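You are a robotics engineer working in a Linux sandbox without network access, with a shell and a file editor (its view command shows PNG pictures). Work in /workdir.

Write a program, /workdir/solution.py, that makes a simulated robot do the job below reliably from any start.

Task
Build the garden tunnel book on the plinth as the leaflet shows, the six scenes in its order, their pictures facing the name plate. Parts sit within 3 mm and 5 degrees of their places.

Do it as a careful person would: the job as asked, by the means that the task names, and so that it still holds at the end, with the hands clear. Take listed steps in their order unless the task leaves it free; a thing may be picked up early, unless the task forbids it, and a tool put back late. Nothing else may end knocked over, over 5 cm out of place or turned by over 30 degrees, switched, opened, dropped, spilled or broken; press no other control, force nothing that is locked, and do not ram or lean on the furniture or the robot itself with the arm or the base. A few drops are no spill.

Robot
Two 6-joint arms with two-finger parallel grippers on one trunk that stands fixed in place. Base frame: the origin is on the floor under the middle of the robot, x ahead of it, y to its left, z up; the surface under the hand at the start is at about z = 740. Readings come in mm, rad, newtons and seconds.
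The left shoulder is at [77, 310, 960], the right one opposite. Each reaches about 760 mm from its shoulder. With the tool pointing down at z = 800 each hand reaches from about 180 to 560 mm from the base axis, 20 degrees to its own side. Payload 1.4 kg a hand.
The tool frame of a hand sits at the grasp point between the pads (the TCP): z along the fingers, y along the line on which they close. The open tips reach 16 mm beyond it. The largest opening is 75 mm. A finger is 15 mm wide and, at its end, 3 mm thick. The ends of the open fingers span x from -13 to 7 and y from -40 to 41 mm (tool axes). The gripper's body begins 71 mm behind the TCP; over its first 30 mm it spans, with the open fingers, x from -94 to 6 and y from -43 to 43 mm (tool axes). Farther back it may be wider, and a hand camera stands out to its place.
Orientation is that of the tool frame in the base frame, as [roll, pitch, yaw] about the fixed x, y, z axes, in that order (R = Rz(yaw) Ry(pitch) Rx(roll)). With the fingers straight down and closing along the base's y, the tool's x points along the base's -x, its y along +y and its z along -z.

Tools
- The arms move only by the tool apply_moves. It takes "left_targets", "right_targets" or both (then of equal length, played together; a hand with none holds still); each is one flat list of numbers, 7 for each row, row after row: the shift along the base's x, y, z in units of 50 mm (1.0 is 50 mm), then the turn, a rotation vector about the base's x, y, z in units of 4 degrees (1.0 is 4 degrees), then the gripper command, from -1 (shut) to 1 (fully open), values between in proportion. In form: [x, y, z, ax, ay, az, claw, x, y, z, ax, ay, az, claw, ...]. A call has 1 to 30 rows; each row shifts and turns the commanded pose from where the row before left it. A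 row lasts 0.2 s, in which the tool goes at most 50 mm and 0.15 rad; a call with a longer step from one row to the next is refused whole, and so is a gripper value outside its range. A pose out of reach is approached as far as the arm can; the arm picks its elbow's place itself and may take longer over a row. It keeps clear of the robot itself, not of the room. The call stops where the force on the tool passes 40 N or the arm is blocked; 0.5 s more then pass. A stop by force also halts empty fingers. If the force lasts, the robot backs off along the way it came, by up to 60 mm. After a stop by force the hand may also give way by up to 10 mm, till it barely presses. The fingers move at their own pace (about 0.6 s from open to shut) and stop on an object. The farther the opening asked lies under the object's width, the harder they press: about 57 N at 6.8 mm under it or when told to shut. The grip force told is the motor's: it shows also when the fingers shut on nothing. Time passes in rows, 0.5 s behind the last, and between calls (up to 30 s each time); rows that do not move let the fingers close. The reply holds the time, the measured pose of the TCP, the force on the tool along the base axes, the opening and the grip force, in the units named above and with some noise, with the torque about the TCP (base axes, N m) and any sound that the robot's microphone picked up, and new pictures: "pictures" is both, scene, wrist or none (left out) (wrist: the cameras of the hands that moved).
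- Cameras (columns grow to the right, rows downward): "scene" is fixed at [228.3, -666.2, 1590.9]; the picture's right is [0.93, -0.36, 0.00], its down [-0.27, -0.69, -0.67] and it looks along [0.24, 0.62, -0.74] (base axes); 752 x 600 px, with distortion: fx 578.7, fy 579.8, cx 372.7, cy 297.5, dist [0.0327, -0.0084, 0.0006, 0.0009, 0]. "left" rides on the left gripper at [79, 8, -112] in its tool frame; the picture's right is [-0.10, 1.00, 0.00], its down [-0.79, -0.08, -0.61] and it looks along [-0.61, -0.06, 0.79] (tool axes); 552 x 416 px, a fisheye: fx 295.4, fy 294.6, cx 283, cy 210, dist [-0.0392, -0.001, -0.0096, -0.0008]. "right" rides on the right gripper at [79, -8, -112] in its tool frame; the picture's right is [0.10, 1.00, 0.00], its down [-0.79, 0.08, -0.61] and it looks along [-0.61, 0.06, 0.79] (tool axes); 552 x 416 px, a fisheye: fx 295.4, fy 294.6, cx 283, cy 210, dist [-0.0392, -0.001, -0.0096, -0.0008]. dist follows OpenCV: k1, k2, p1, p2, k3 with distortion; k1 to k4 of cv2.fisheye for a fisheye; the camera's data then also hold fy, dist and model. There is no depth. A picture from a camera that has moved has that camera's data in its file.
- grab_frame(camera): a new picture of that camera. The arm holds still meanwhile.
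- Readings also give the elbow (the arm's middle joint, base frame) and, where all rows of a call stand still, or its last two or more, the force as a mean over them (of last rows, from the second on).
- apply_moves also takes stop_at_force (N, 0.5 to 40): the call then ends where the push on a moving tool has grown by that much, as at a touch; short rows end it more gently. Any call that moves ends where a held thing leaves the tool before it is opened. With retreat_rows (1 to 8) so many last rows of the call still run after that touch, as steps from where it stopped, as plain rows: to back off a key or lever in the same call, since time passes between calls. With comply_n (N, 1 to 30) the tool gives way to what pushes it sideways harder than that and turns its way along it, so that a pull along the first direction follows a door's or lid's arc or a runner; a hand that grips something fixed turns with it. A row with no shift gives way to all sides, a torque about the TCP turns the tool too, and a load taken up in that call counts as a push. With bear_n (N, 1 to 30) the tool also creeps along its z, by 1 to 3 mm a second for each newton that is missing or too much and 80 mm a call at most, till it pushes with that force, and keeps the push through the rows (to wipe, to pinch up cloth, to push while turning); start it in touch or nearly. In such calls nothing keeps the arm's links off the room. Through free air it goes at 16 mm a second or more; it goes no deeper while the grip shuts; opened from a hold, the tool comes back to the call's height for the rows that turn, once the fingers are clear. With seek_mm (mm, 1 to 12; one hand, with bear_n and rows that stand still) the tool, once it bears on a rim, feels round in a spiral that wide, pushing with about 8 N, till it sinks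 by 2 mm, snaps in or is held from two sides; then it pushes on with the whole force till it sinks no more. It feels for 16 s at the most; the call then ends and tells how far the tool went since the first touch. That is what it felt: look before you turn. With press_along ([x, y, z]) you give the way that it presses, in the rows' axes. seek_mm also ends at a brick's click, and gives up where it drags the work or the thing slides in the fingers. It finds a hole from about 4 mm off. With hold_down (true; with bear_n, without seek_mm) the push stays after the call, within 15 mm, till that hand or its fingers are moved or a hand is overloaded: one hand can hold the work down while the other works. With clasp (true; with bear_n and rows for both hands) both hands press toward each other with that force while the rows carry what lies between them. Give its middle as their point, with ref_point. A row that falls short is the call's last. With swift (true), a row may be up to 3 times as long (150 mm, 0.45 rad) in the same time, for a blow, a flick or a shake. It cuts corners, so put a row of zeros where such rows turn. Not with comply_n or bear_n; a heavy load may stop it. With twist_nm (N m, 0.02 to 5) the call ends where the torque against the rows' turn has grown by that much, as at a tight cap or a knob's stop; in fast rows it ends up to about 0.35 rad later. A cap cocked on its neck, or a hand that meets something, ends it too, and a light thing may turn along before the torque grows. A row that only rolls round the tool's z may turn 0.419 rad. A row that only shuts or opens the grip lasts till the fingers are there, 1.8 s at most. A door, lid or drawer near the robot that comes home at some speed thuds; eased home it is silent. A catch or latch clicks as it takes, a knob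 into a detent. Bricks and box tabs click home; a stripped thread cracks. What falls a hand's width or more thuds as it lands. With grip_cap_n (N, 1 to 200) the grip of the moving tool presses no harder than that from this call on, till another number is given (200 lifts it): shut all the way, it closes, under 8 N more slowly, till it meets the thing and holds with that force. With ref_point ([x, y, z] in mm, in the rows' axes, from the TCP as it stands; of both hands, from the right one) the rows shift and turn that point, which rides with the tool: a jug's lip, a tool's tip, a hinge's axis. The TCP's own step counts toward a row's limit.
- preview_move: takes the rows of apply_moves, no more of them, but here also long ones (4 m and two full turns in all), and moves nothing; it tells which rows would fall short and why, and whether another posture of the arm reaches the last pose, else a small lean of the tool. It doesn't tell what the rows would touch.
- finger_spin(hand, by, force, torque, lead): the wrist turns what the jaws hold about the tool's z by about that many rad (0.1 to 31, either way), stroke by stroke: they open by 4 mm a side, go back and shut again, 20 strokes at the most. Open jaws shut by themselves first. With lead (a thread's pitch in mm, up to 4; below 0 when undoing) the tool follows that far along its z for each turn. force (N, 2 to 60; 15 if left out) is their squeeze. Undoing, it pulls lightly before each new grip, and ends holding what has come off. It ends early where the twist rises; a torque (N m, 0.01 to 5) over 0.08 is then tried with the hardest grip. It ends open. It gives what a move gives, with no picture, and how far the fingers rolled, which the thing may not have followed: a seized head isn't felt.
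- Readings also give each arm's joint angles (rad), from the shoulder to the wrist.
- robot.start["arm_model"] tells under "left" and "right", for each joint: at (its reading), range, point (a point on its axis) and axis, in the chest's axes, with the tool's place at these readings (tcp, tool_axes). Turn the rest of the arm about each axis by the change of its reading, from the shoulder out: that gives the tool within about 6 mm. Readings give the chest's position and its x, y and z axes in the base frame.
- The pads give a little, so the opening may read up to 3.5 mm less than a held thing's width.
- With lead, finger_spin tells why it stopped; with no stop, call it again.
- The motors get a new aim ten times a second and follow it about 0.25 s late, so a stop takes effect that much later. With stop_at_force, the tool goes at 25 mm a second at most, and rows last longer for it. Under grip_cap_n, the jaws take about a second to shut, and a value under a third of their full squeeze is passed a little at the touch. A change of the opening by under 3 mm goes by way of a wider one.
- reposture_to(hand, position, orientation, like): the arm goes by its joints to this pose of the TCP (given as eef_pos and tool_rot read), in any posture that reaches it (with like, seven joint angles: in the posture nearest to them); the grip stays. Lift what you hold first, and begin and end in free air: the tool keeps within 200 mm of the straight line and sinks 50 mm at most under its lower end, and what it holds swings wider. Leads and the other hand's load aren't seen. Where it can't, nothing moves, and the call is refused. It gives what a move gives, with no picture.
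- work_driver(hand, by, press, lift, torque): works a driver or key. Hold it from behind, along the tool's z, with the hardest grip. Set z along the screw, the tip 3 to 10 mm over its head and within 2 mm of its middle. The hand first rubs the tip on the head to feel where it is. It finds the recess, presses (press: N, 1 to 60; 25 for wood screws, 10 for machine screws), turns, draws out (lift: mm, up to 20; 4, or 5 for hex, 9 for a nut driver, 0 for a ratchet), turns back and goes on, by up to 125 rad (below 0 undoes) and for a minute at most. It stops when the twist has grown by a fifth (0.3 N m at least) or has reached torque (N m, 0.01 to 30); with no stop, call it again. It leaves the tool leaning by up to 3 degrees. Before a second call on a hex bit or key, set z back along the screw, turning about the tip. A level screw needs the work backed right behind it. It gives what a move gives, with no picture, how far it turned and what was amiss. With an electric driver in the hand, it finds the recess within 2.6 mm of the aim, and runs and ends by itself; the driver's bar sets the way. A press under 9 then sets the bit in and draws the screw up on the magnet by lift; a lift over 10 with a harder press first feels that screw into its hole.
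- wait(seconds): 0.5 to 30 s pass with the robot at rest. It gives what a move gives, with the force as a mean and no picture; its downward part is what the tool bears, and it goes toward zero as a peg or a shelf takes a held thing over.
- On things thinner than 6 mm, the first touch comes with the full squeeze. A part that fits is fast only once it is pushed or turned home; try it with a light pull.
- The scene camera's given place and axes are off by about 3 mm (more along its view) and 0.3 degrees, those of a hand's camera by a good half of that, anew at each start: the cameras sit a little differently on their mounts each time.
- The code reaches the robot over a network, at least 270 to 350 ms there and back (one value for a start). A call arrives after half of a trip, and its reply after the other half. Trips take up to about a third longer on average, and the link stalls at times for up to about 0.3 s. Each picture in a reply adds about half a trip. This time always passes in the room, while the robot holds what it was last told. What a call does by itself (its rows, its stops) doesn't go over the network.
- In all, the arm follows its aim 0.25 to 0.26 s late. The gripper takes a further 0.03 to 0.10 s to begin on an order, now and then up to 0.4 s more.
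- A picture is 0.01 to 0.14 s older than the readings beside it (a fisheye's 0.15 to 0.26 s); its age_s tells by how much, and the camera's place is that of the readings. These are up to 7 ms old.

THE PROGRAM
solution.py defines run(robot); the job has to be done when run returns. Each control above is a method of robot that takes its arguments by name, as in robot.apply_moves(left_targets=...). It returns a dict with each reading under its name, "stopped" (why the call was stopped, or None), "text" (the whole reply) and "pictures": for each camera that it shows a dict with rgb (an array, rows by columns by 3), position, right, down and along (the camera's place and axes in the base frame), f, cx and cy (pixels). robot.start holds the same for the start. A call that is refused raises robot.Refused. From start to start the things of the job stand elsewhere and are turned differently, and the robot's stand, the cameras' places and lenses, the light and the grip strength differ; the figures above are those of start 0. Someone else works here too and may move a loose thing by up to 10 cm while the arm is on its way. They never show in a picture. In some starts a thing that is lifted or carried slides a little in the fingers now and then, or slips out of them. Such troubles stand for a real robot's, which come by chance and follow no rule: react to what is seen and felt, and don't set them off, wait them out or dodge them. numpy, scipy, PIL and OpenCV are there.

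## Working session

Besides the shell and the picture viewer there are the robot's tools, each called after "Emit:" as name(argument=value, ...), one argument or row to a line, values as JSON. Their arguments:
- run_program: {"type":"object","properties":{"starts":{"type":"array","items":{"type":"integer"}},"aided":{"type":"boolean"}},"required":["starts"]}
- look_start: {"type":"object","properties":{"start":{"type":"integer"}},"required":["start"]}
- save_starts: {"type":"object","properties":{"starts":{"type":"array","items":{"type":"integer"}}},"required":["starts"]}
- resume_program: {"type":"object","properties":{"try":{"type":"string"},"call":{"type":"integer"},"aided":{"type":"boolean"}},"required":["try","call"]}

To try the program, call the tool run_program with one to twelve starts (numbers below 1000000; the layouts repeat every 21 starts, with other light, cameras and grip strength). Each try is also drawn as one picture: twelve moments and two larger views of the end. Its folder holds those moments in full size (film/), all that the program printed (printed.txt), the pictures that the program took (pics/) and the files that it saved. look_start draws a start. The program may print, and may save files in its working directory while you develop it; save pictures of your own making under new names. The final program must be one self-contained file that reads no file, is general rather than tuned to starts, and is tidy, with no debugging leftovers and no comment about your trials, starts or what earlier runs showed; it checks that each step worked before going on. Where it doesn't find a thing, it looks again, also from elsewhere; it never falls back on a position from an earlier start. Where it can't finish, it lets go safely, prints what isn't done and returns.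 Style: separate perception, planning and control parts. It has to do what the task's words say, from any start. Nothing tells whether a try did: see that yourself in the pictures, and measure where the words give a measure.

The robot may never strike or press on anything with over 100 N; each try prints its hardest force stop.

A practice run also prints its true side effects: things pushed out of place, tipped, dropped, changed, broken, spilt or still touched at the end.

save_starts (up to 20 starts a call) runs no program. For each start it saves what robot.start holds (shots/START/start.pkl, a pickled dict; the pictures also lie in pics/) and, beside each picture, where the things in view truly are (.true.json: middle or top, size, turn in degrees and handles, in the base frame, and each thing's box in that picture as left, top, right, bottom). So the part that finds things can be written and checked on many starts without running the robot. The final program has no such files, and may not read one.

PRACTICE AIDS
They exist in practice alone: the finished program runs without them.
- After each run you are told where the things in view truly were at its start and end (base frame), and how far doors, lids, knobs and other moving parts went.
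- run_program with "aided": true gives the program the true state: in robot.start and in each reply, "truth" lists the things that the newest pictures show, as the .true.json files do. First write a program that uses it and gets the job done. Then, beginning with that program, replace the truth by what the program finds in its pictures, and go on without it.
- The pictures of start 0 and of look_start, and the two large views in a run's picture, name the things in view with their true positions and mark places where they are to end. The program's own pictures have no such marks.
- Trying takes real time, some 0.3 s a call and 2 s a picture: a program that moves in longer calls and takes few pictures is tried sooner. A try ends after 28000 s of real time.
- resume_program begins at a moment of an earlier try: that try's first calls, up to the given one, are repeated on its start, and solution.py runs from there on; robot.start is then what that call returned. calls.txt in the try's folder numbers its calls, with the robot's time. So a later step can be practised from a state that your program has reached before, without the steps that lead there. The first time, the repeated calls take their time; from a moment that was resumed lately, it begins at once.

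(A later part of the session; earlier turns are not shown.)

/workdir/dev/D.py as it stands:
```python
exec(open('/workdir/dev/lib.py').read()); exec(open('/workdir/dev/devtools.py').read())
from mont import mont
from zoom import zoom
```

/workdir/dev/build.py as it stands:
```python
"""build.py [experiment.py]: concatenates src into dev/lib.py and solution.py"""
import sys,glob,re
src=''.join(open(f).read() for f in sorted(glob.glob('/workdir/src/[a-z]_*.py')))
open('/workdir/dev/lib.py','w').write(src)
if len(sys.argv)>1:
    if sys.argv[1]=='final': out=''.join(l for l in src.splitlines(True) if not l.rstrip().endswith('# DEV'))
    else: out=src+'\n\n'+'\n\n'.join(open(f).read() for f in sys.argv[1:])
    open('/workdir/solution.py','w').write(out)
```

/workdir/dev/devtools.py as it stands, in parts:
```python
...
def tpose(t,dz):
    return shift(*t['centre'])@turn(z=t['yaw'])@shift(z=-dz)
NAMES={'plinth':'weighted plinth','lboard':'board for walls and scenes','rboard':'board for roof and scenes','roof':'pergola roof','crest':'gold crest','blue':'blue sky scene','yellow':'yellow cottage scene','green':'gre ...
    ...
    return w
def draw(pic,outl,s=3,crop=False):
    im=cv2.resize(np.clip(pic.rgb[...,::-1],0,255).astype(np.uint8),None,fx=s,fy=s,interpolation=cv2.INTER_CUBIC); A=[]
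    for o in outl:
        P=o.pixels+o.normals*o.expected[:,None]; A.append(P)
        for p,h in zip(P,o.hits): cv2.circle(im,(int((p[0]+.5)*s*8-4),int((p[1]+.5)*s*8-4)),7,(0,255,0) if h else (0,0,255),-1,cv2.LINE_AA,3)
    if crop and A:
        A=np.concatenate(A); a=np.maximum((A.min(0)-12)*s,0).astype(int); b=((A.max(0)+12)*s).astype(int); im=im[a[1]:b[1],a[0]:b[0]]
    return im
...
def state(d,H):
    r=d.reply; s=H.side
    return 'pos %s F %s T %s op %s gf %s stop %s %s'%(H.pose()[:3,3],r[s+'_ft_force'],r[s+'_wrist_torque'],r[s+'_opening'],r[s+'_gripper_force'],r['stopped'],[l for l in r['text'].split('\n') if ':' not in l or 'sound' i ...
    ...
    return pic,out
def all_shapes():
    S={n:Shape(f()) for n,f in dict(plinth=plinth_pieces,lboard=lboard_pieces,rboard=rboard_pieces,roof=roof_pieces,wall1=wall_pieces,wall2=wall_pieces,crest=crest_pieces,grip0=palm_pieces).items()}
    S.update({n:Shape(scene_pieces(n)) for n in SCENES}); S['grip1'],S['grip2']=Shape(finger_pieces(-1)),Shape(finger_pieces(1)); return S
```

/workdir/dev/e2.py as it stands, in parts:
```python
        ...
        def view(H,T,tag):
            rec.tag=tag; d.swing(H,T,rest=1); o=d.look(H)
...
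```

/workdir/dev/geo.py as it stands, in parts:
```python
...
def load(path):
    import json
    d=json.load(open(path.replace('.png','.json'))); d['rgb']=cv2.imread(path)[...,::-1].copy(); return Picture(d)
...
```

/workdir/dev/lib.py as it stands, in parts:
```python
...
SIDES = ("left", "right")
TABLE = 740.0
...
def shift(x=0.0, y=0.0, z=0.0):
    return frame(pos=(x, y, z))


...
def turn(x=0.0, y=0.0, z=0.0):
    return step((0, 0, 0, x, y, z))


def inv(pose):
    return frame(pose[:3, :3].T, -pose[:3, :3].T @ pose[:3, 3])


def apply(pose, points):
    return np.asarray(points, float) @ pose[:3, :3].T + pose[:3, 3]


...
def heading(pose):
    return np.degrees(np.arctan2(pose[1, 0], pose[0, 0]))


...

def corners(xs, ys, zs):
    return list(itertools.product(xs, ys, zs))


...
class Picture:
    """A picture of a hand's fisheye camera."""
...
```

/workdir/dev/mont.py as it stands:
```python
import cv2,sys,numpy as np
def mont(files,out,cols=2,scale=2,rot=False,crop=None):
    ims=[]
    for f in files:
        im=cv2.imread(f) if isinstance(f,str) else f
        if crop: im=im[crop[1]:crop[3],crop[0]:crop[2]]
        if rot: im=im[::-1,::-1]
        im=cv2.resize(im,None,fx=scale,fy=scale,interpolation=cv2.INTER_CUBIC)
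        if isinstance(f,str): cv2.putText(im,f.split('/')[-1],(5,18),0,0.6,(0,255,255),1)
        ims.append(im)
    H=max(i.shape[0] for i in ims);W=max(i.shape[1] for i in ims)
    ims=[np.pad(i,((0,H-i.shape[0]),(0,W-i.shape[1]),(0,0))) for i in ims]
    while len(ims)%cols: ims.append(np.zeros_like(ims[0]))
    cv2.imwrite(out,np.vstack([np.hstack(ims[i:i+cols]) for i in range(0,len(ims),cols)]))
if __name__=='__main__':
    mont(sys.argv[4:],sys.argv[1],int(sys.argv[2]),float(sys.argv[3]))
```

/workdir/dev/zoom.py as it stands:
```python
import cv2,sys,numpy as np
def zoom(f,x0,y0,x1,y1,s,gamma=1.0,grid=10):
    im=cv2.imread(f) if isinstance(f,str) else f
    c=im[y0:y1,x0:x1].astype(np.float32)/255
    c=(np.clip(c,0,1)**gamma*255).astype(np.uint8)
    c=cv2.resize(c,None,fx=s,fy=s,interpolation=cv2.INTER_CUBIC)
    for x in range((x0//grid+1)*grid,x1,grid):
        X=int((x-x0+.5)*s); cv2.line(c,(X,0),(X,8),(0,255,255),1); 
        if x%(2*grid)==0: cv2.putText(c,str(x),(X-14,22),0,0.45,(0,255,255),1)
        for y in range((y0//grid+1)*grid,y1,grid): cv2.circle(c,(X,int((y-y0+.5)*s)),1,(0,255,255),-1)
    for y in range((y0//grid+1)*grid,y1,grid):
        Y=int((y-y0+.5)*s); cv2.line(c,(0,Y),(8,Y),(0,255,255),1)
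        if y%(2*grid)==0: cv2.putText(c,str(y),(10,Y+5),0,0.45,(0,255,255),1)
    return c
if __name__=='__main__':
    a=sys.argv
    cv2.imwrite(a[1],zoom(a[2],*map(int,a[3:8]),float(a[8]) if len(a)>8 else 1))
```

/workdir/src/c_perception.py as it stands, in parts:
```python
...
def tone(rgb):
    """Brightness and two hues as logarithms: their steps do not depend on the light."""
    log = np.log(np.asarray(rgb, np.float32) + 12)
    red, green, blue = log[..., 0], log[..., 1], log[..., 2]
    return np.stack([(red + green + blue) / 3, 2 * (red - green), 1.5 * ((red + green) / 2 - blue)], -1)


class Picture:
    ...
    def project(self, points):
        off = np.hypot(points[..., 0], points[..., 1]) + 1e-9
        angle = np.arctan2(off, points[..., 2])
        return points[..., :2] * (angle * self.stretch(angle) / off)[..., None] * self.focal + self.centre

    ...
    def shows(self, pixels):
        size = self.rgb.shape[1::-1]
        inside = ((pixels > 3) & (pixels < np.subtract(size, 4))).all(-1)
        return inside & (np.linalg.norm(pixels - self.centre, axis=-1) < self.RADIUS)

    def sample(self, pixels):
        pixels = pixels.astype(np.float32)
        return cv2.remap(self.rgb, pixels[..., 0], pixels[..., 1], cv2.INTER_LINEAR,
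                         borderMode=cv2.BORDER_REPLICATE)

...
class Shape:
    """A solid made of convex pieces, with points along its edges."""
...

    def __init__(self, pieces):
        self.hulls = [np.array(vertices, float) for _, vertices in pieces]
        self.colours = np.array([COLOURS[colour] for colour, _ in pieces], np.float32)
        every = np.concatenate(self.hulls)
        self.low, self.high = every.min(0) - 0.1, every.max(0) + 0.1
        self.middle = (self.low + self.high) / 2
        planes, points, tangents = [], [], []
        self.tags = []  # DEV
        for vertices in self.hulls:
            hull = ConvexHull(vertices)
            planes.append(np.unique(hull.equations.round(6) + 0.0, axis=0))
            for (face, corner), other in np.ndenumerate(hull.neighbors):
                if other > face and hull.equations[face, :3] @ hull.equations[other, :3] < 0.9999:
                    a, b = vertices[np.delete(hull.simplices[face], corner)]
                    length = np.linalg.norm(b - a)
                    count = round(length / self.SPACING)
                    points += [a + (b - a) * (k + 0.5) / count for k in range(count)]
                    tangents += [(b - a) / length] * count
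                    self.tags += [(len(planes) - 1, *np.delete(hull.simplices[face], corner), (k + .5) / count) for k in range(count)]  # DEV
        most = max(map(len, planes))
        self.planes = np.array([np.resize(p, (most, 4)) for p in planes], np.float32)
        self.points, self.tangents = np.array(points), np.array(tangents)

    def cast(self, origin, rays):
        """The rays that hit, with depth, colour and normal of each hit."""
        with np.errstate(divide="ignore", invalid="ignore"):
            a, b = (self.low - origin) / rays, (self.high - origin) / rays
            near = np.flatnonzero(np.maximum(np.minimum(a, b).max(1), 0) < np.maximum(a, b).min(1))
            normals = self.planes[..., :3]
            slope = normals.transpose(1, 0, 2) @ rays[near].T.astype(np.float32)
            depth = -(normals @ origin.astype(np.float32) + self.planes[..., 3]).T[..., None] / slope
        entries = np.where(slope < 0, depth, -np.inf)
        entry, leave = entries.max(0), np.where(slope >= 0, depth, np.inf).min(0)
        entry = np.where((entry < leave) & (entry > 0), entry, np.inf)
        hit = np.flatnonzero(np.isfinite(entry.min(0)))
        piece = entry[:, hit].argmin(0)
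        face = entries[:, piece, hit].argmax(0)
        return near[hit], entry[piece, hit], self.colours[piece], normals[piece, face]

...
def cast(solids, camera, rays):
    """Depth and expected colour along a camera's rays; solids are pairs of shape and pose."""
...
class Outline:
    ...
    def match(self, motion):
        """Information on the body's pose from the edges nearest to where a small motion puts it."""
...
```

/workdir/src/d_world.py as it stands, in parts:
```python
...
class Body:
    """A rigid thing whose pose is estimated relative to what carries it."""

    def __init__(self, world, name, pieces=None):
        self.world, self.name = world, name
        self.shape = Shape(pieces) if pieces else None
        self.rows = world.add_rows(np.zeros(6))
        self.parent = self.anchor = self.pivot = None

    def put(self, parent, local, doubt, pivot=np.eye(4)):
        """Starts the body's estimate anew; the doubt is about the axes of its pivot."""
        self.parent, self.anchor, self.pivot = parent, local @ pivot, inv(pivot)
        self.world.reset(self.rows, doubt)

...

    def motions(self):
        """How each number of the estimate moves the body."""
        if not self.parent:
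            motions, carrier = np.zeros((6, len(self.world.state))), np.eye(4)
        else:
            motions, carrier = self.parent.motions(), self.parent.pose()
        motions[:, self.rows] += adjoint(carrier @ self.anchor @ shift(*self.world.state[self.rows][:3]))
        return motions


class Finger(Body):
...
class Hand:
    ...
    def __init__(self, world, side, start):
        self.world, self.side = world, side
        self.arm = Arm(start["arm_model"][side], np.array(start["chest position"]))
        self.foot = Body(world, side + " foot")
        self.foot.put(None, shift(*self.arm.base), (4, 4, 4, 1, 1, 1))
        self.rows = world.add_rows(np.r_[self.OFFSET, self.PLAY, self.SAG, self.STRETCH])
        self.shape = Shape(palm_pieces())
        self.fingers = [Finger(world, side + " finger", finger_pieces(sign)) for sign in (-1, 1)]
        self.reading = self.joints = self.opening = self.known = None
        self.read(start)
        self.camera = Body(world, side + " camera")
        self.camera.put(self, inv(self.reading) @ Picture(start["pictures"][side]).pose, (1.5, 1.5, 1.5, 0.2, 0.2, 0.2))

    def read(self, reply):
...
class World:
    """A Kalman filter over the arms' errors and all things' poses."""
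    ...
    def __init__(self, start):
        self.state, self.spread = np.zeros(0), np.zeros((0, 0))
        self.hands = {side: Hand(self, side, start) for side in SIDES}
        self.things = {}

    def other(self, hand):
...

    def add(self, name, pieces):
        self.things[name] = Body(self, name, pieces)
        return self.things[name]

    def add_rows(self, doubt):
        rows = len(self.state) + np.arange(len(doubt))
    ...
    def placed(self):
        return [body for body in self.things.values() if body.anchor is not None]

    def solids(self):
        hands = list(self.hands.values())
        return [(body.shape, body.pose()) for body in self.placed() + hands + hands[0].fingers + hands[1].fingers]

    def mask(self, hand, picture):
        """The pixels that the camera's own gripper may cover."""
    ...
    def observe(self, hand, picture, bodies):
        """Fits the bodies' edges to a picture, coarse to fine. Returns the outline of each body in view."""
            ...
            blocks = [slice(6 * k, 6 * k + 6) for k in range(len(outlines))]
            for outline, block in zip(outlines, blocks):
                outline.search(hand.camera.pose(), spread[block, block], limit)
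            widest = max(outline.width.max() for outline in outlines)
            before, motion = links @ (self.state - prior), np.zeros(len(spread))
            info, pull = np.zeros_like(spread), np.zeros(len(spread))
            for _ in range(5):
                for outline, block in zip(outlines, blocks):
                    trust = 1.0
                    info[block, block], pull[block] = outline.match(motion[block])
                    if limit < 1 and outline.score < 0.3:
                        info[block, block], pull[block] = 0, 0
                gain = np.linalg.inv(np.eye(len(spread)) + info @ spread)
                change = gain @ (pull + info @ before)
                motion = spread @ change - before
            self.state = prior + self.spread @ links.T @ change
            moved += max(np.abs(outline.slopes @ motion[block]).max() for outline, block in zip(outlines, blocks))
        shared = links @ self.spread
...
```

View /workdir/dev/v/a.png

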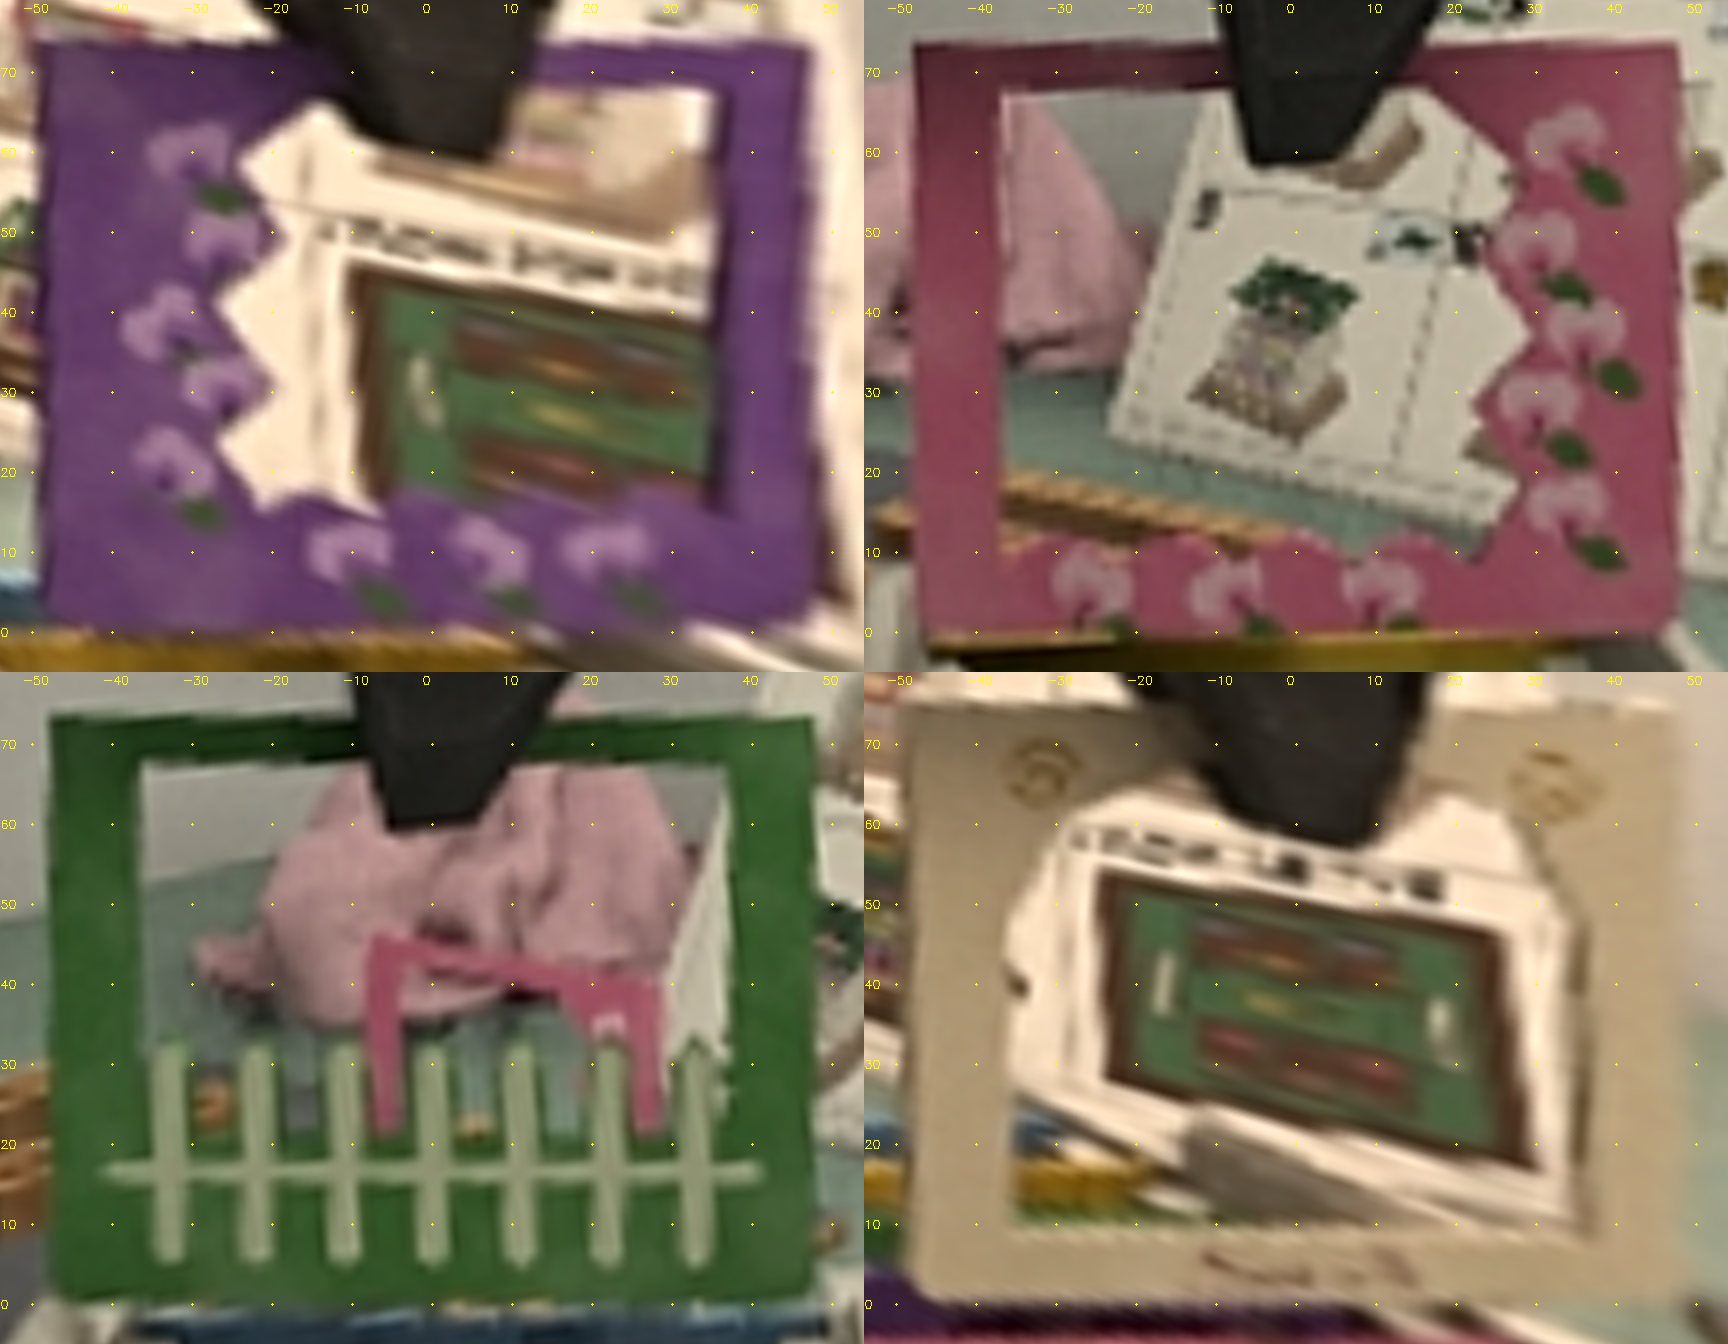

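View /workdir/dev/v/b.png

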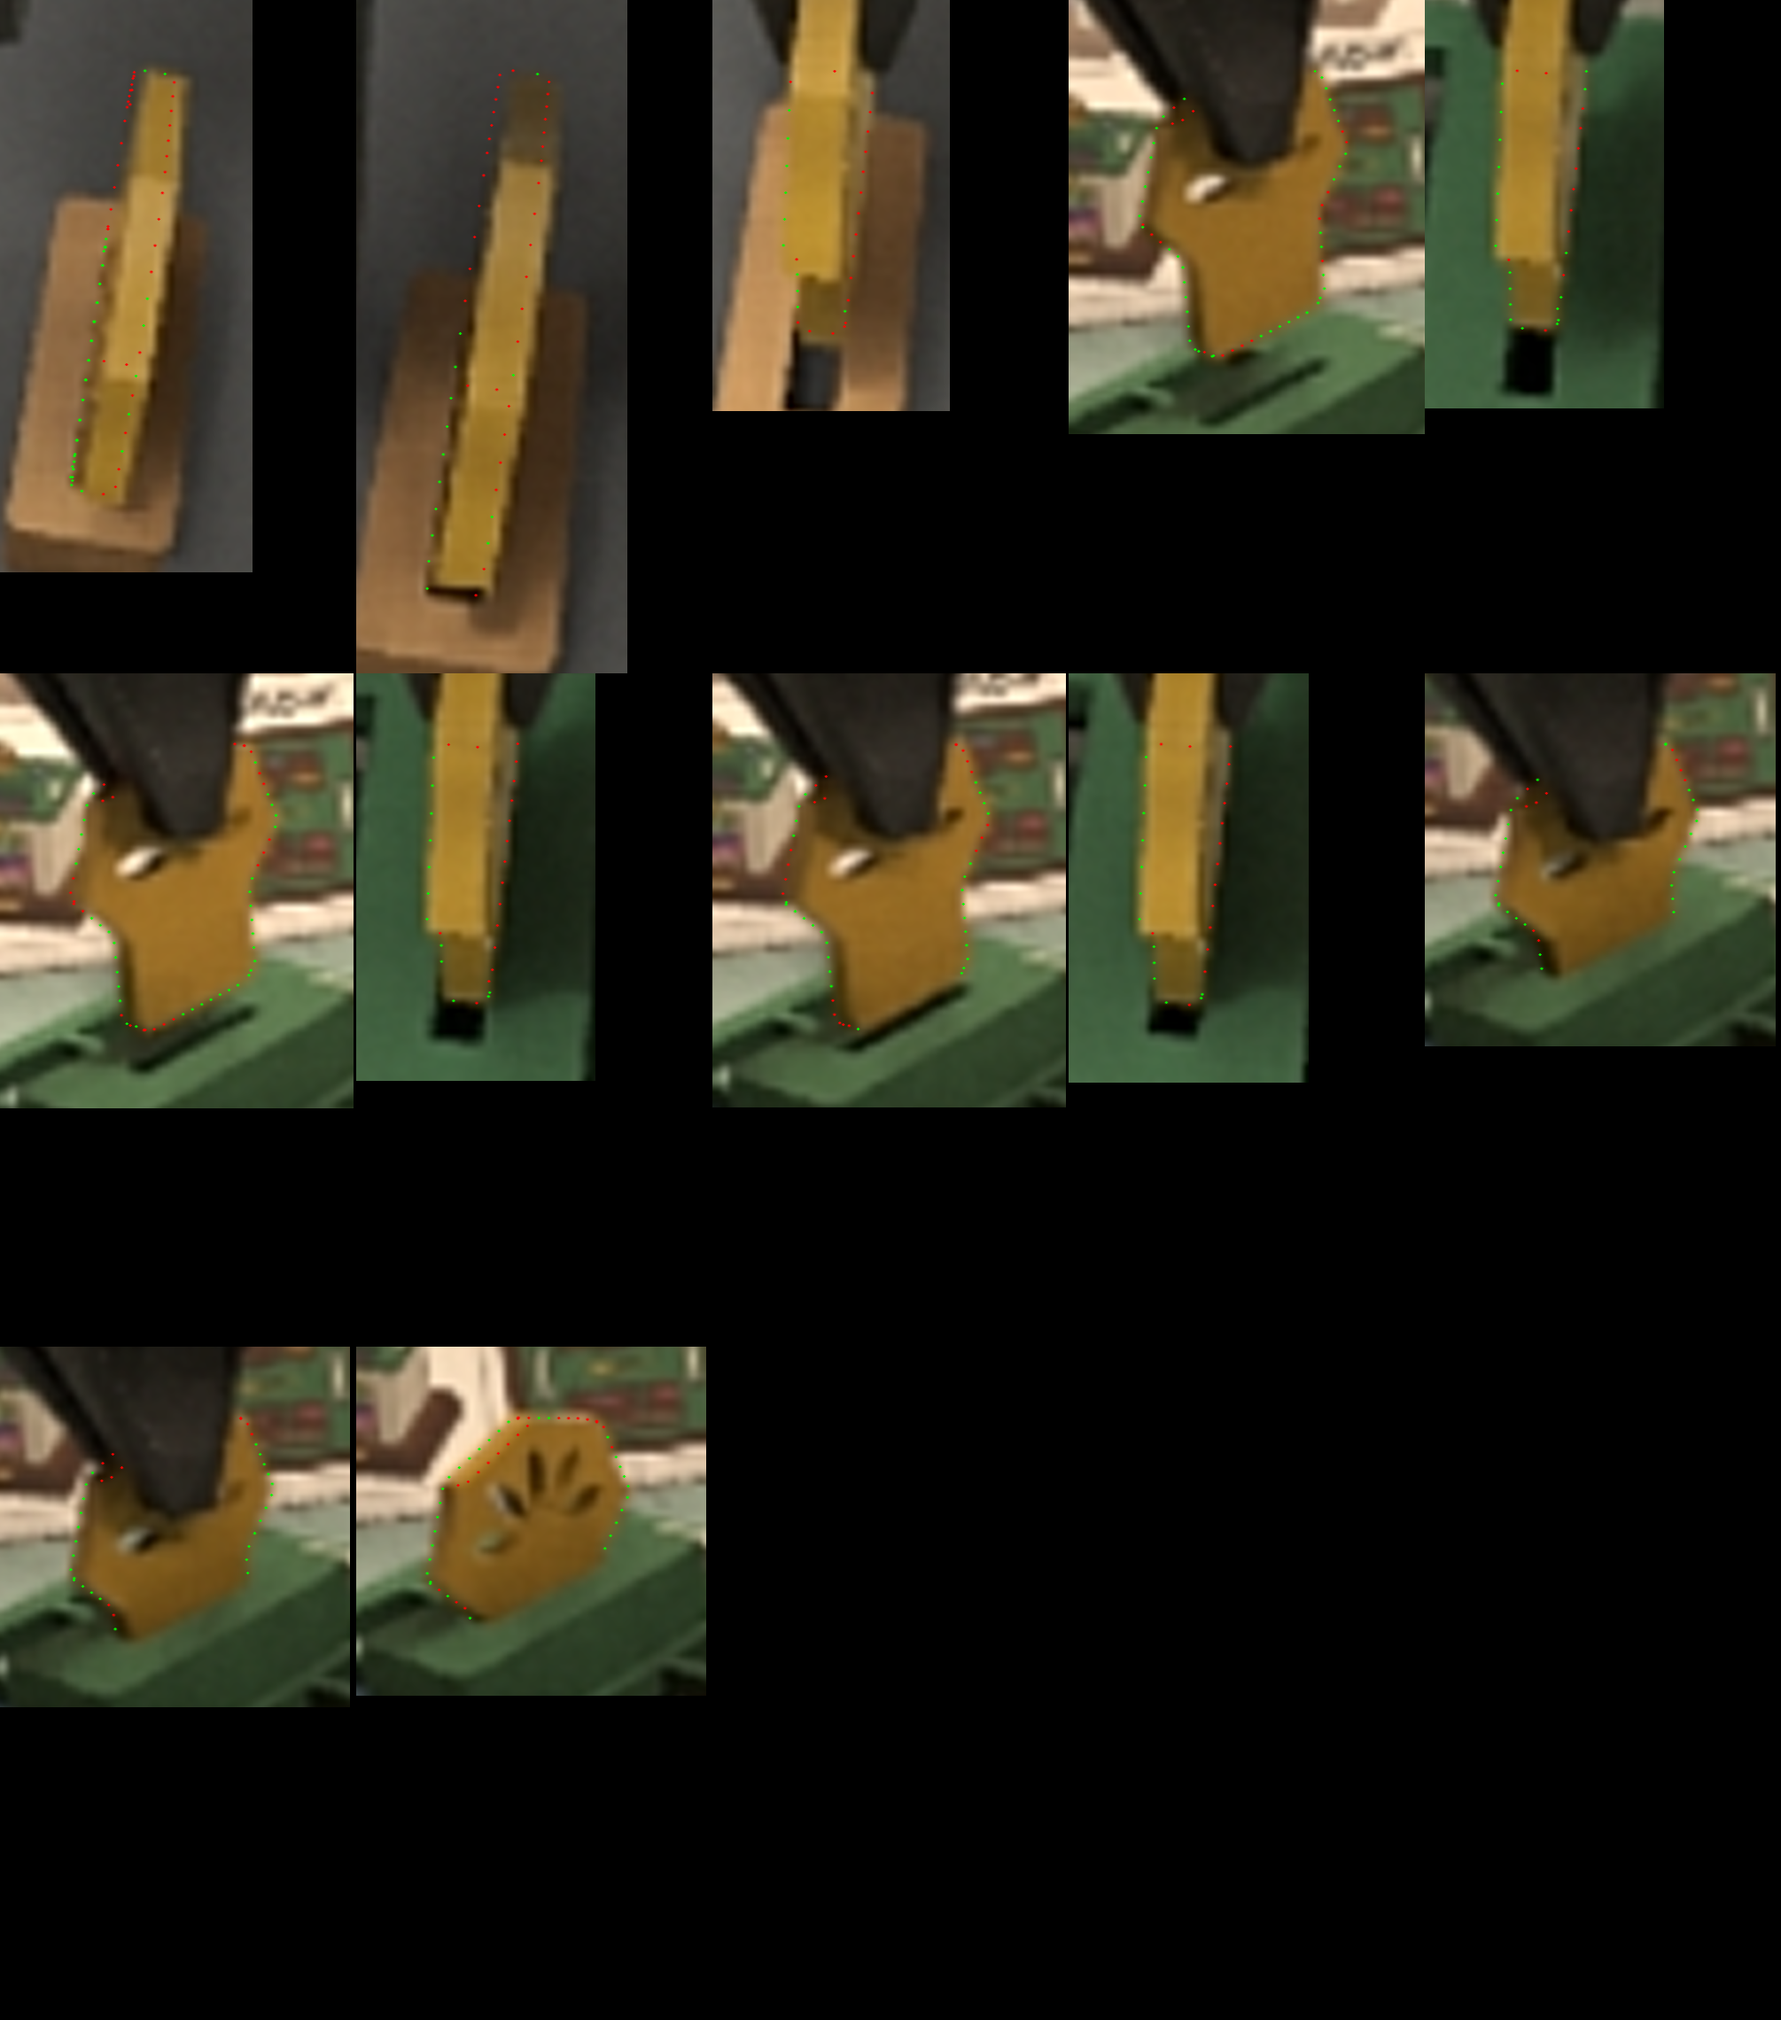

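```bash
cd /workdir; cp -r src dev/src_v1; cat > src/b_models.py <<'E'


# ---------------------------------------------------------------- the kit: shapes made of convex pieces

COLOURS = dict(
    table=(135, 160, 135), board=(100, 95, 100), rim=(190, 140, 90), holder=(215, 150, 90),
    wood=(135, 88, 62), brass=(250, 215, 80), slot=(35, 20, 13), wall=(225, 210, 185),
    groove=(105, 92, 75), roof=(85, 140, 85), ridge=(14, 24, 14), gold=(205, 160, 50),
    blue=(95, 140, 185), yellow=(215, 170, 40), green=(70, 140, 50), purple=(95, 50, 125),
    pink=(205, 85, 120), cream=(215, 200, 165), fence=(190, 215, 165), card=(130, 112, 87),
    gripper=(10, 10, 10))
WALLS = ("first wall", "second wall")
SCENES = ("blue", "yellow", "green", "purple", "pink", "cream")   # from the back to the name plate
BOARDS = {   # where each board's holders are, and what stands in them
    "wall board": {"first wall": (-50, 0), "second wall": (-105.3, 0),
                   "green": (70, -66), "yellow": (70, -22), "pink": (70, 22), "blue": (70, 66)},
    "roof board": {"purple": (-72.3, -43.5), "cream": (-72.3, 22.5), "crest": (58.2, 65.8)}}
BOARD_TOP, HOLDER_FLOOR = 6.7, 8.7


def corners(xs, ys, zs):
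    return list(itertools.product(xs, ys, zs))


def both(half, middle=0):
    return middle - half, middle + half


def box(colour, xs, ys, zs):
    return colour, corners(xs, ys, zs)


def sheet(colour, outline, half):
    return colour, [(x, y, z) for x, z in outline for y in both(half)]


def plinth_pieces():
    """The name plate is on the side of -y."""
    return [box("wood", both(79.75), both(63.65), (1.65, 12)), box("wood", both(74), both(60), (12, 26)),
            box("brass", both(30), (-60.5, -60), (14.5, 24.5)),
            *(box("slot", both(4, x), both(40), (25, 26.02)) for x in both(53))]


def wall_pieces():
    """A plate with a foot below, a tab on top and flared grooves on the side of +x."""
    grooves = (np.arange(6) - 2.5) * 16
    lows = [(-50, -48)] + [(y + 1.6, y + 4) for y in grooves]
    highs = [(y - 1.6, y - 4) for y in grooves] + [(50, 48)]
    return [box("wall", both(4), both(50), (14, 90)),
            ("wall", corners(both(4), both(20), (90, 96)) + corners(both(2.1), both(17.6), (100,))),
            ("wall", corners(both(4), both(39.5), (3, 14)) + corners(both(2), both(38), (0,))),
            *(("wall", corners((4, 11), (low[0], high[0]), (14, 81.4)) + corners((4, 11), (low[1], high[1]), (86,)))
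              for low, high in zip(lows, highs)),
            *(box("groove", (4, 10.95), both(1.6, y), (14, 77.4)) for y in grooves)]


def roof_pieces():
    """A plate with six windows, two slots for the tabs and a slotted ridge."""
    plates = [(both(40.2), both(15))]
    for s in (-1, 1):
        plates += [(both(40.2), (s * 46.9, s * 54)), ((s * 40.2, s * 48.4), both(54)), ((s * 57.4, s * 66), both(54))]
        for t in (-1, 1):
            plates += [((s * 48.4, s * 57.4), (t * 20.6, t * 54)), ((s * 12.4, s * 15.5), (t * 15, t * 46.9))]
    return [box("roof", both(31.8), both(12), (6, 22)), box("ridge", both(15.3), both(2.35), (21, 22.02)),
            *(box("roof", xs, ys, (0, 6)) for xs, ys in plates)]


def board_pieces(name):
    pieces = [box("board", both(130), both(95), (BOARD_TOP - 0.3, BOARD_TOP)),
              box("rim", both(130), both(95), (0, BOARD_TOP - 0.3))]
    for part, (x, y) in BOARDS[name].items():
        long, wide, top = (9.7, 46, 23) if part in WALLS else (54.7, 7.6, 17.3) if part in SCENES else (21.8, 8.1, 19)
        pieces.append(box("holder", both(long, x), both(wide, y), (BOARD_TOP, top)))
    return pieces


def scene_pieces(colour):
    """A frame with its cut-outs; the picture is on the side of -y."""
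    sill = dict(blue=73.6, yellow=32, green=21, purple=16.5, pink=11, cream=10)[colour]
    outlines = [[(-45.5, 0), (-48, 2.5), (-48, sill), (48, sill), (48, 2.5), (45.5, 0)]]
    if colour != "blue":
        outlines += [corners2d(xs, zs) for xs, zs in
                     (((-48, -37), (sill, 73.6)), ((37, 48), (sill, 73.6)), (both(37), (67, 73.6)))]
    borders = dict(
        purple=[[(-22, 16.5), (-27, 23)], [(-27, 23), (-20, 31), (-27, 41)],
                [(-27, 41), (-18.5, 49), (-24, 58.5)], [(-24, 58.5), (-13, 67)]],
        pink=[[(23, 11), (28, 18)], [(28, 18), (21, 27), (29, 37)],
              [(29, 37), (22, 47), (28, 57)], [(28, 57), (17, 67)]],
        cream=[[(s * x, z) for x, z in edge] for s in (-1, 1)
               for edge in ([(36.9, 44), (29, 60)], [(29, 60), (12, 67)])])
    outlines += [edge + [(37 * np.sign(x), z) for x, z in (edge[0], edge[-1])] for edge in borders.get(colour, [])]
    if colour == "yellow":
        outlines.append([(-20, 32), (-20, 42), (-6, 56), (8, 42), (8, 32)])
    pickets = [[(x - 2.5, 21), (x - 2.5, 30.5), (x, 33), (x + 2.5, 30.5), (x + 2.5, 21)] for x in range(-33, 34, 11)]
    return ([sheet(colour, outline, 1.1) for outline in outlines]
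            + [sheet("fence", outline, 1.1) for outline in pickets if colour == "green"])


def crest_pieces():
    head = [(s * x, z) for s in (-1, 1) for x, z in ((14.7, 17.5), (23.4, 26.5), (17.3, 41.3))] + [(0, 47)]
    return [("gold", corners(both(14.7), both(2), (2, 17.5)) + corners(both(13), both(1.3), (0,))),
            sheet("gold", head, 2)]


def finger_pieces(sign):
    """One finger from its tip upward; its pad lies in the plane y = 0."""
    cuts = [(15, 5.75, -6.5, 0.1, 0.1, 2.8), (-12.8, 6.7, -28.4, 0.45, 0.45, 7.0),
            (-51, 7.0, -66, 2.8, 4.1, 22.5), (-66, 7.0, -96, 3.7, 4.1, 24.5)]
    rings = [[(front, sign * a, z), (back, sign * b, z), *corners((front, back), (sign * thick,), (z,))]
             for z, front, back, a, b, thick in cuts]
    return [("gripper", low + high) for low, high in zip(rings, rings[1:])]


def palm_pieces():
    return [box("gripper", (-96, 7), both(46), (-101, -57))]


def kit():
    """The shape of each thing on the table, by name."""
    shapes = {"plinth": Shape(plinth_pieces()), "roof": Shape(roof_pieces()), "crest": Shape(crest_pieces())}
    shapes.update({name: Shape(board_pieces(name)) for name in BOARDS})
    shapes.update({name: Shape(wall_pieces()) for name in WALLS})
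    shapes.update({name: Shape(scene_pieces(name), back="card") for name in SCENES})
    return shapes
E
python - <<'E'
s=open('src/b_models.py').read()
s=s.replace("corners2d(xs, zs)","corners(xs, zs)").replace('''def corners(xs, ys, zs):
    return list(itertools.product(xs, ys, zs))''','''def corners(*spans):
    return list(itertools.product(*spans))''')
open('src/b_models.py','w').write(s)
s=open('src/c_perception.py').read()
s=s.replace('''    def __init__(self, pieces):
        self.hulls = [np.array(vertices, float) for _, vertices in pieces]
        self.colours = np.array([COLOURS[colour] for colour, _ in pieces], np.float32)
''','''    def __init__(self, pieces, back=None):
        self.hulls = [np.array(vertices, float) for _, vertices in pieces]
''')
s=s.replace('''        self.points, self.tangents = np.array(points), np.array(tangents)
''','''        self.points, self.tangents = np.array(points), np.array(tangents)
        self.vertices = every[ConvexHull(every).vertices]
        self.colours = np.array([[COLOURS[colour]] * most for colour, _ in pieces], np.float32)
        if back:
            self.colours[self.planes[..., 1] > 0.9] = COLOURS[back]
''')
s=s.replace("self.colours[piece], normals[piece, face]","self.colours[piece, face], normals[piece, face]")
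s+='''

class Scan:
    """A picture laid flat on the table. Slides a thing's expected colours over it to find the thing."""
    CELL, LEVEL = 4.0, TABLE + 12
    LOW, HIGH = np.array([130, -680]), np.array([780, 680])
    SPREAD = np.float32([0.5, 0.22, 0.22])

    def __init__(self, picture, camera, solids, mask):
        self.camera = camera
        self.cells, rays = self.grid(self.LOW, self.HIGH)
        pixels = picture.project(rays)
        self.valid = picture.shows(pixels) & (rays @ camera[2, :3] < -0.35)
        columns, rows = pixels[self.valid].astype(int).T
        depth, colours = cast(solids, camera, rays[self.valid])
        known = np.zeros_like(self.cells)
        known[self.valid] = colours
        self.valid[self.valid] = ~mask[rows, columns] & (
            camera[2, 3] + depth * (rays[self.valid] @ camera[2, :3]) < TABLE + 35)
        seen = cv2.blur(picture.sample(pixels), (2, 2)) / 2 + picture.sample(pixels) / 2
        bare = self.valid & (known == COLOURS["table"]).all(-1) & (np.abs(self.cells[..., 0] - 430) < 230)
        self.tones = tone(seen * COLOURS["table"] / (np.median(seen[bare], axis=0) if bare.any() else 128))
        self.explained = self.likeness(known)
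        self.gains = {}

    def grid(self, low, high):
        xs, ys = (np.arange(a, b + 0.1, self.CELL) for a, b in zip(low, high))
        cells = np.stack(np.broadcast_arrays(xs[:, None], ys, self.LEVEL), -1)
        rays = apply(inv(self.camera), cells)
        return cells, rays / np.linalg.norm(rays, axis=-1, keepdims=True)

    def likeness(self, colour):
        return np.exp(-0.5 * (((self.tones - tone(colour)) / self.SPREAD) ** 2).sum(-1)) * self.valid

    def merits(self, group, pose):
        """For the group moved to each cell: the share of its area that explains the picture better."""
        points = np.concatenate([apply(pose @ local, shape.vertices) for shape, local in group])
        eye = self.camera[:3, 3]
        flat = eye + (points - eye) * (eye[2] - self.LEVEL) / np.maximum(eye[2] - points[:, 2:], 60)
        half = (np.abs(flat - pose[:3, 3]).max(0)[:2] // self.CELL + 4) * self.CELL
        cells, rays = self.grid(pose[:2, 3] - half, pose[:2, 3] + half)
        colours = cast([(shape, pose @ local) for shape, local in group], self.camera, rays.reshape(-1, 3))[1]
        hit = (colours != COLOURS["table"]).any(1).reshape(cells.shape[:2])
        ring = cv2.dilate(hit.astype(np.uint8), np.ones((5, 5), np.uint8)) > hit
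        layers = [(self.explained - 0.7 * self.valid, ring)]
        palette, index, counts = np.unique((colours // 12 + 0.5) * 12, axis=0, return_inverse=True, return_counts=True)
        for k, colour in enumerate(map(tuple, palette)):
            area = hit & (index.reshape(hit.shape) == k)
            if area.sum() > 0.015 * hit.sum():
                if colour not in self.gains:
                    self.gains[colour] = self.likeness(colour) - self.explained
                layers.append((self.gains[colour], area))
        return sum(cv2.filter2D(gain.astype(np.float32), -1, area.astype(np.float32), borderType=cv2.BORDER_CONSTANT)
                   for gain, area in layers) / max(hit.sum(), 1)

    def best(self, group, poses, radius):
        """Merit and pose of the best match, with each pose shifted by up to a radius."""
        found = []
        for pose in poses:
            near = np.linalg.norm(self.cells[..., :2] - pose[:2, 3], axis=-1) < radius
            merits = np.where(near, self.merits(group, pose), -1)
            cell = np.unravel_index(merits.argmax(), merits.shape)
            found.append((merits[cell], shift(*self.cells[cell][:2] - pose[:2, 3]) @ pose))
        return max(found, key=lambda match: match[0])

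    def find(self, group, rest, yaws=range(0, 180, 9)):
        """Merit and pose of a group, whose first shape is about alike when turned round, anywhere in view."""
        middle = self.cells[self.valid][:, :2]
        nearness = np.linalg.norm(middle - self.camera[:2, 3], axis=1) ** -2
        start = shift(*np.average(middle, 0, nearness), TABLE)
        _, pose = self.best(group[:1], [start @ turn(z=yaw) @ rest for yaw in yaws], np.inf)
        spot = shift(*pose[:3, 3])
        for turns in ((0, 180, 90, 270), (-9, -6, -3, 0, 3, 6, 9)):
            merit, pose = self.best(group, [spot @ turn(z=yaw) @ inv(spot) @ pose for yaw in turns], 50)
            spot = shift(*pose[:3, 3])
        return merit, pose
'''
s=s.replace("palette, index, counts = np.unique((colours // 12 + 0.5) * 12, axis=0, return_inverse=True, return_counts=True)","palette, index = np.unique((colours // 12 + 0.5) * 12, axis=0, return_inverse=True)")
open('src/c_perception.py','w').write(s)
E
```

```text
(no output)
```

```bash
cd /workdir; python - <<'E'
s=open('src/d_world.py').read()
s=s.replace('''    def __init__(self, world, name, pieces=None):
        self.world, self.name = world, name
        self.shape = Shape(pieces) if pieces else None
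''','''    def __init__(self, world, name, shape=None):
        self.world, self.name, self.shape = world, name, shape
''')
s=s.replace('''    def motions(self):
        """How each number''','''    def root(self):
        """The thing that carries this one and stands on the table or is held."""
        return self.parent.root() if isinstance(self.parent, Body) else self

    def found(self):
        return self.root().anchor is not None

    def outer(self):
        return apply(self.pose(), self.shape.vertices)

    def motions(self):
        """How each number''')
s=s.replace('''Finger(world, side + " finger", finger_pieces(sign))''','''Finger(world, side + " finger", Shape(finger_pieces(sign)))''')
s=s.replace('''        self.things = {}
''','''        self.things = {name: Body(self, name, shape) for name, shape in kit().items()}
        for board, holders in BOARDS.items():
            for name, place in holders.items():
                doubt = (1.5, 1, 0.4, 0.3, 1, 0.5) if name in WALLS else (1, 0.5, 0.4, 3.5, 0.3, 0.6)
                self.things[name].put(self.things[board], shift(*place, HOLDER_FLOOR), doubt)
''')
s=s.replace('''    def add(self, name, pieces):
        self.things[name] = Body(self, name, pieces)
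        return self.things[name]

''','')
s=s.replace("if body.anchor is not None]","if body.found()]")
s=s.replace('''    def solids(self):
        hands = list(self.hands.values())
        return [(body.shape, body.pose()) for body in self.placed() + hands + hands[0].fingers + hands[1].fingers]
''','''    def riders(self, body):
        return [rider for thing in self.things.values() if thing.parent is body
                for rider in [thing] + self.riders(thing)]

    def solids(self, spared=()):
        hands = list(self.hands.values())
        bodies = self.placed() + hands + hands[0].fingers + hands[1].fingers
        return [(body.shape, body.pose()) for body in bodies if body not in spared]

    def save(self):
        places = {body: (body.parent, body.anchor, body.pivot) for body in self.things.values()}
        return self.state.copy(), self.spread.copy(), places

    def restore(self, saved):
        self.state, self.spread = saved[0].copy(), saved[1].copy()
        for body, place in saved[2].items():
            body.parent, body.anchor, body.pivot = place
''')
s=s.replace("                    trust = 1.0\n","")
s+='''
    def locate(self, hand, picture, body):
        """Searches a picture for a thing that stands on the table, with all that it carries."""
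        saved, bodies = self.save(), [body] + self.riders(body)
        scan = Scan(picture, hand.camera.pose(), self.solids(bodies), self.mask(hand, picture))
        rest, doubt = np.eye(4), (100, 100, 0.1, 0.05, 0.05, 20)
        if body.name == "roof":
            rest, doubt = shift(z=BOARD_TOP / 2), (100, 100, 4, 4, 4, 20)
        body.put(None, np.eye(4), doubt)
        merit, pose = scan.find([(thing.shape, thing.pose()) for thing in bodies], rest)
        self.last = merit, pose, 0, 0  # DEV
        if merit > 0.1:
            body.put(None, pose, doubt)
            outline = self.observe(hand, picture, bodies).get(body)
            self.last = merit, body.pose(), outline and outline.score, outline and len(outline.index)  # DEV
            if outline and outline.score > 0.5:
                return True
        self.restore(saved)
        return False
'''
open('src/d_world.py','w').write(s)
s=open('src/f_planning.py').read()
s=s.replace('''SCENES = ("blue", "yellow", "green", "purple", "pink", "cream")   # from the back to the name plate\n''','')
open('src/f_planning.py','w').write(s)
s=open('dev/devtools.py').read()
a=s.index("NAMES="); b=s.index("def draw(")
s=s[:a]+'''NAMES={'plinth':'weighted plinth','wall board':'board for walls and scenes','roof board':'board for roof and scenes','roof':'pergola roof','crest':'gold crest','blue':'blue sky scene','yellow':'yellow cottage scene','green':'green fence scene','purple':'purple vine scene','pink':'pink blossom scene','cream':'cream arch scene'}
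def truth_world(start,truth=None):
    w=World(start); T={t['name']:t for t in truth or start['truth']}
    for n in ('plinth',*BOARDS): w.things[n].put(None,shift(*T[NAMES[n]]['centre'][:2],TABLE)@turn(z=T[NAMES[n]]['yaw']),(.5,.5,.1,.05,.05,.5))
    w.things['roof'].put(None,tpose(T[NAMES['roof']],11),(2,2,3,5,5,1))
    return w
'''+s[b:]
a=s.index("def all_shapes")
s=s[:a]+'''def all_shapes(): return dict(kit(),grip0=Shape(palm_pieces()),grip1=Shape(finger_pieces(-1)),grip2=Shape(finger_pieces(1)))
'''
open('dev/devtools.py','w').write(s)
E
python dev/build.py; cat dev/tab.py; cat > dev/t9.py <<'E'
from D import *
import json,glob
for k in range(int(sys.argv[1]),int(sys.argv[2])):
    st=pickle.load(open('/workdir/shots/%d/start.pkl'%k,'rb')); T={}
    for f in glob.glob('/workdir/shots/%d/pics/*.true.json'%k):
        j=json.load(open(f)); T.update({t['name']:t for t in (j if isinstance(j,list) else j['things'])})
    w=World(st)
    for side in SIDES:
        H=w.hands[side]; pic=Picture(st['pictures'][side]); line='%d %s '%(k,side[0])
        for n in (*BOARDS,'plinth','roof'):
            sv=w.save(); t=time.time(); ok=w.locate(H,pic,w.things[n]); m,P,sc,cnt=w.last; t0=T[NAMES[n]]
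            dy=(heading(P)-t0['yaw']+180)%360-180
            if n not in BOARDS: dy=(dy+90)%180-90
            line+='| %s %s m%.2f s%.2f n%4d d%4.0f y%4.0f %.1fs '%(n[:6],'OK' if ok else '--',m,sc or 0,cnt or 0,np.linalg.norm(P[:2,3]-t0['centre'][:2]),dy,time.time()-t)
            if side=='left' and n!='wall board': w.restore(sv)
        print(line)
E
cd dev; python t9.py 0 6
```

```text
import json,pickle
for s in range(40):
    T={}
    for c in ('scene','left','right'):
        d=json.load(open(f'shots/{s}/pics/000_{c}.true.json'))
        for t in d['things']: T.setdefault(t['name'],t)
    st=pickle.load(open(f'shots/{s}/start.pkl','rb'))
    f=lambda n:(f"{T[n]['centre']} {T[n]['yaw']:5.0f} t{T[n]['tilt']}" if n in T else 'none')
    p=st['pictures']
    print(s,'P',f('weighted plinth'),'R',f('pergola roof'),'BL',f('board for walls and scenes'),'BR',f('board for roof and scenes'),'cam',p['scene']['position'].round(),p['scene']['f'],p['scene']['model'],p['left']['f'],p['left']['model'],p['left']['rgb'].shape, st['chest position'])
0 l | wall b -- m0.01 s0.00 n   0 d 537 y  33 1.3s | roof b -- m0.01 s0.00 n   0 d 415 y  20 0.9s | plinth OK m0.16 s0.98 n 605 d  12 y   1 0.8s | roof -- m0.03 s0.00 n   0 d 555 y -71 0.6s 
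0 r | wall b -- m0.00 s0.00 n   0 d 182 y-147 1.7s | roof b -- m0.00 s0.00 n   0 d 681 y  -1 1.1s | plinth OK m0.16 s0.96 n 585 d  14 y   2 0.8s | roof OK m0.36 s0.69 n 611 d  10 y   2 0.8s 
1 l | wall b -- m0.00 s0.00 n   0 d 625 y  38 1.3s | roof b -- m0.01 s0.00 n   0 d 367 y  38 1.0s | plinth OK m0.18 s0.96 n 732 d  21 y   0 0.8s | roof OK m0.13 s0.79 n 189 d  17 y   1 0.6s 
1 r | wall b -- m0.06 s0.00 n   0 d1023 y -88 1.2s | roof b -- m0.02 s0.00 n   0 d 392 y-106 0.9s | plinth OK m0.14 s0.98 n 184 d  28 y  -2 0.7s | roof OK m0.16 s0.76 n 278 d  13 y  -2 0.7s 
2 l | wall b -- m0.01 s0.00 n   0 d 542 y  42 1.4s | roof b -- m0.01 s0.00 n   0 d 248 y  42 0.9s | plinth OK m0.15 s0.79 n 311 d  34 y   8 0.7s | roof OK m0.48 s0.86 n 580 d  38 y   4 0.7s 
2 r | wall b -- m0.01 s0.00 n   0 d 240 y 132 1.5s | roof b -- m0.01 s0.00 n   0 d 595 y 132 0.9s | plinth OK m0.22 s0.88 n 333 d  37 y  -3 0.7s | roof OK m0.67 s0.95 n 563 d  33 y  -3 0.7s 
3 l | wall b -- m0.01 s0.00 n   0 d 559 y  38 1.3s | roof b -- m0.01 s0.00 n   0 d 782 y 147 0.8s | plinth OK m0.20 s0.94 n 544 d  27 y   2 0.7s | roof -- m0.03 s0.00 n   0 d 360 y  43 0.6s 
3 r | wall b -- m0.01 s0.00 n   0 d 416 y 131 1.4s | roof b -- m0.01 s0.00 n   0 d 491 y 126 0.9s | plinth OK m0.26 s0.85 n 474 d  13 y  -1 0.7s | roof OK m0.42 s0.86 n 488 d   9 y  -1 0.7s 
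4 l | wall b -- m0.01 s0.00 n   0 d 526 y  37 1.3s | roof b -- m0.01 s0.00 n   0 d 444 y  25 0.9s | plinth OK m0.26 s0.95 n 548 d   4 y  -0 0.8s | roof -- m0.03 s0.00 n   0 d 279 y -79 0.6s 
4 r | wall b -- m0.01 s0.00 n   0 d 209 y 139 1.5s | roof b -- m0.01 s0.00 n   0 d 566 y 127 0.9s | plinth OK m0.37 s0.94 n 535 d  23 y  -3 0.7s | roof OK m0.59 s0.79 n 704 d  15 y  -3 0.7s 
5 l | wall b -- m0.01 s0.00 n   0 d 636 y  37 1.3s | roof b -- m0.01 s0.00 n   0 d 427 y  31 0.9s | plinth OK m0.22 s0.92 n 600 d  19 y  -4 0.7s | roof OK m0.12 s0.57 n 144 d  71 y  -1 0.8s 
5 r | wall b -- m0.00 s0.00 n   0 d 392 y 130 1.5s | roof b -- m0.01 s0.00 n   0 d 452 y 124 0.9s | plinth OK m0.22 s0.98 n 467 d  20 y  -2 0.8s | roof OK m0.21 s0.79 n 298 d  11 y  -2 0.7s 
```

```bash
cd /workdir/dev; cat > t10.py <<'E'
from D import *
ims=[]
def show(w,H,pic):
    sc=Scan(pic,H.camera.pose(),w.solids(),w.mask(H,pic)); t=sc.tones
    rg=t[...,1]/2; yb=t[...,2]/1.5; g=t[...,0]-rg/2+yb/3; rgb=np.exp(np.stack([g+rg,g,g+rg/2-yb],-1))-12
    return (np.clip(rgb*(.3+.7*sc.valid[...,None]),0,255)[::-1,::-1,::-1]).astype(np.uint8)
for k in (0,3,8):
    st=pickle.load(open('/workdir/shots/%d/start.pkl'%k,'rb')); w=World(st)
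    for s in SIDES: ims.append(show(w,w.hands[s],Picture(st['pictures'][s])))
L=pickle.load(open('/workdir/runs/009_start10/log.pkl','rb')); w=World(L[0][1])
for t,r in L[1:14]:
    for s,p in (r.get('pictures') or {}).items():
        for H in w.hands.values(): H.read(r)
        ims.append(show(w,w.hands[s],Picture(p)))
mont(ims,'v/a.png',3,2)
E
python t10.py
```

```text
(no output)
```

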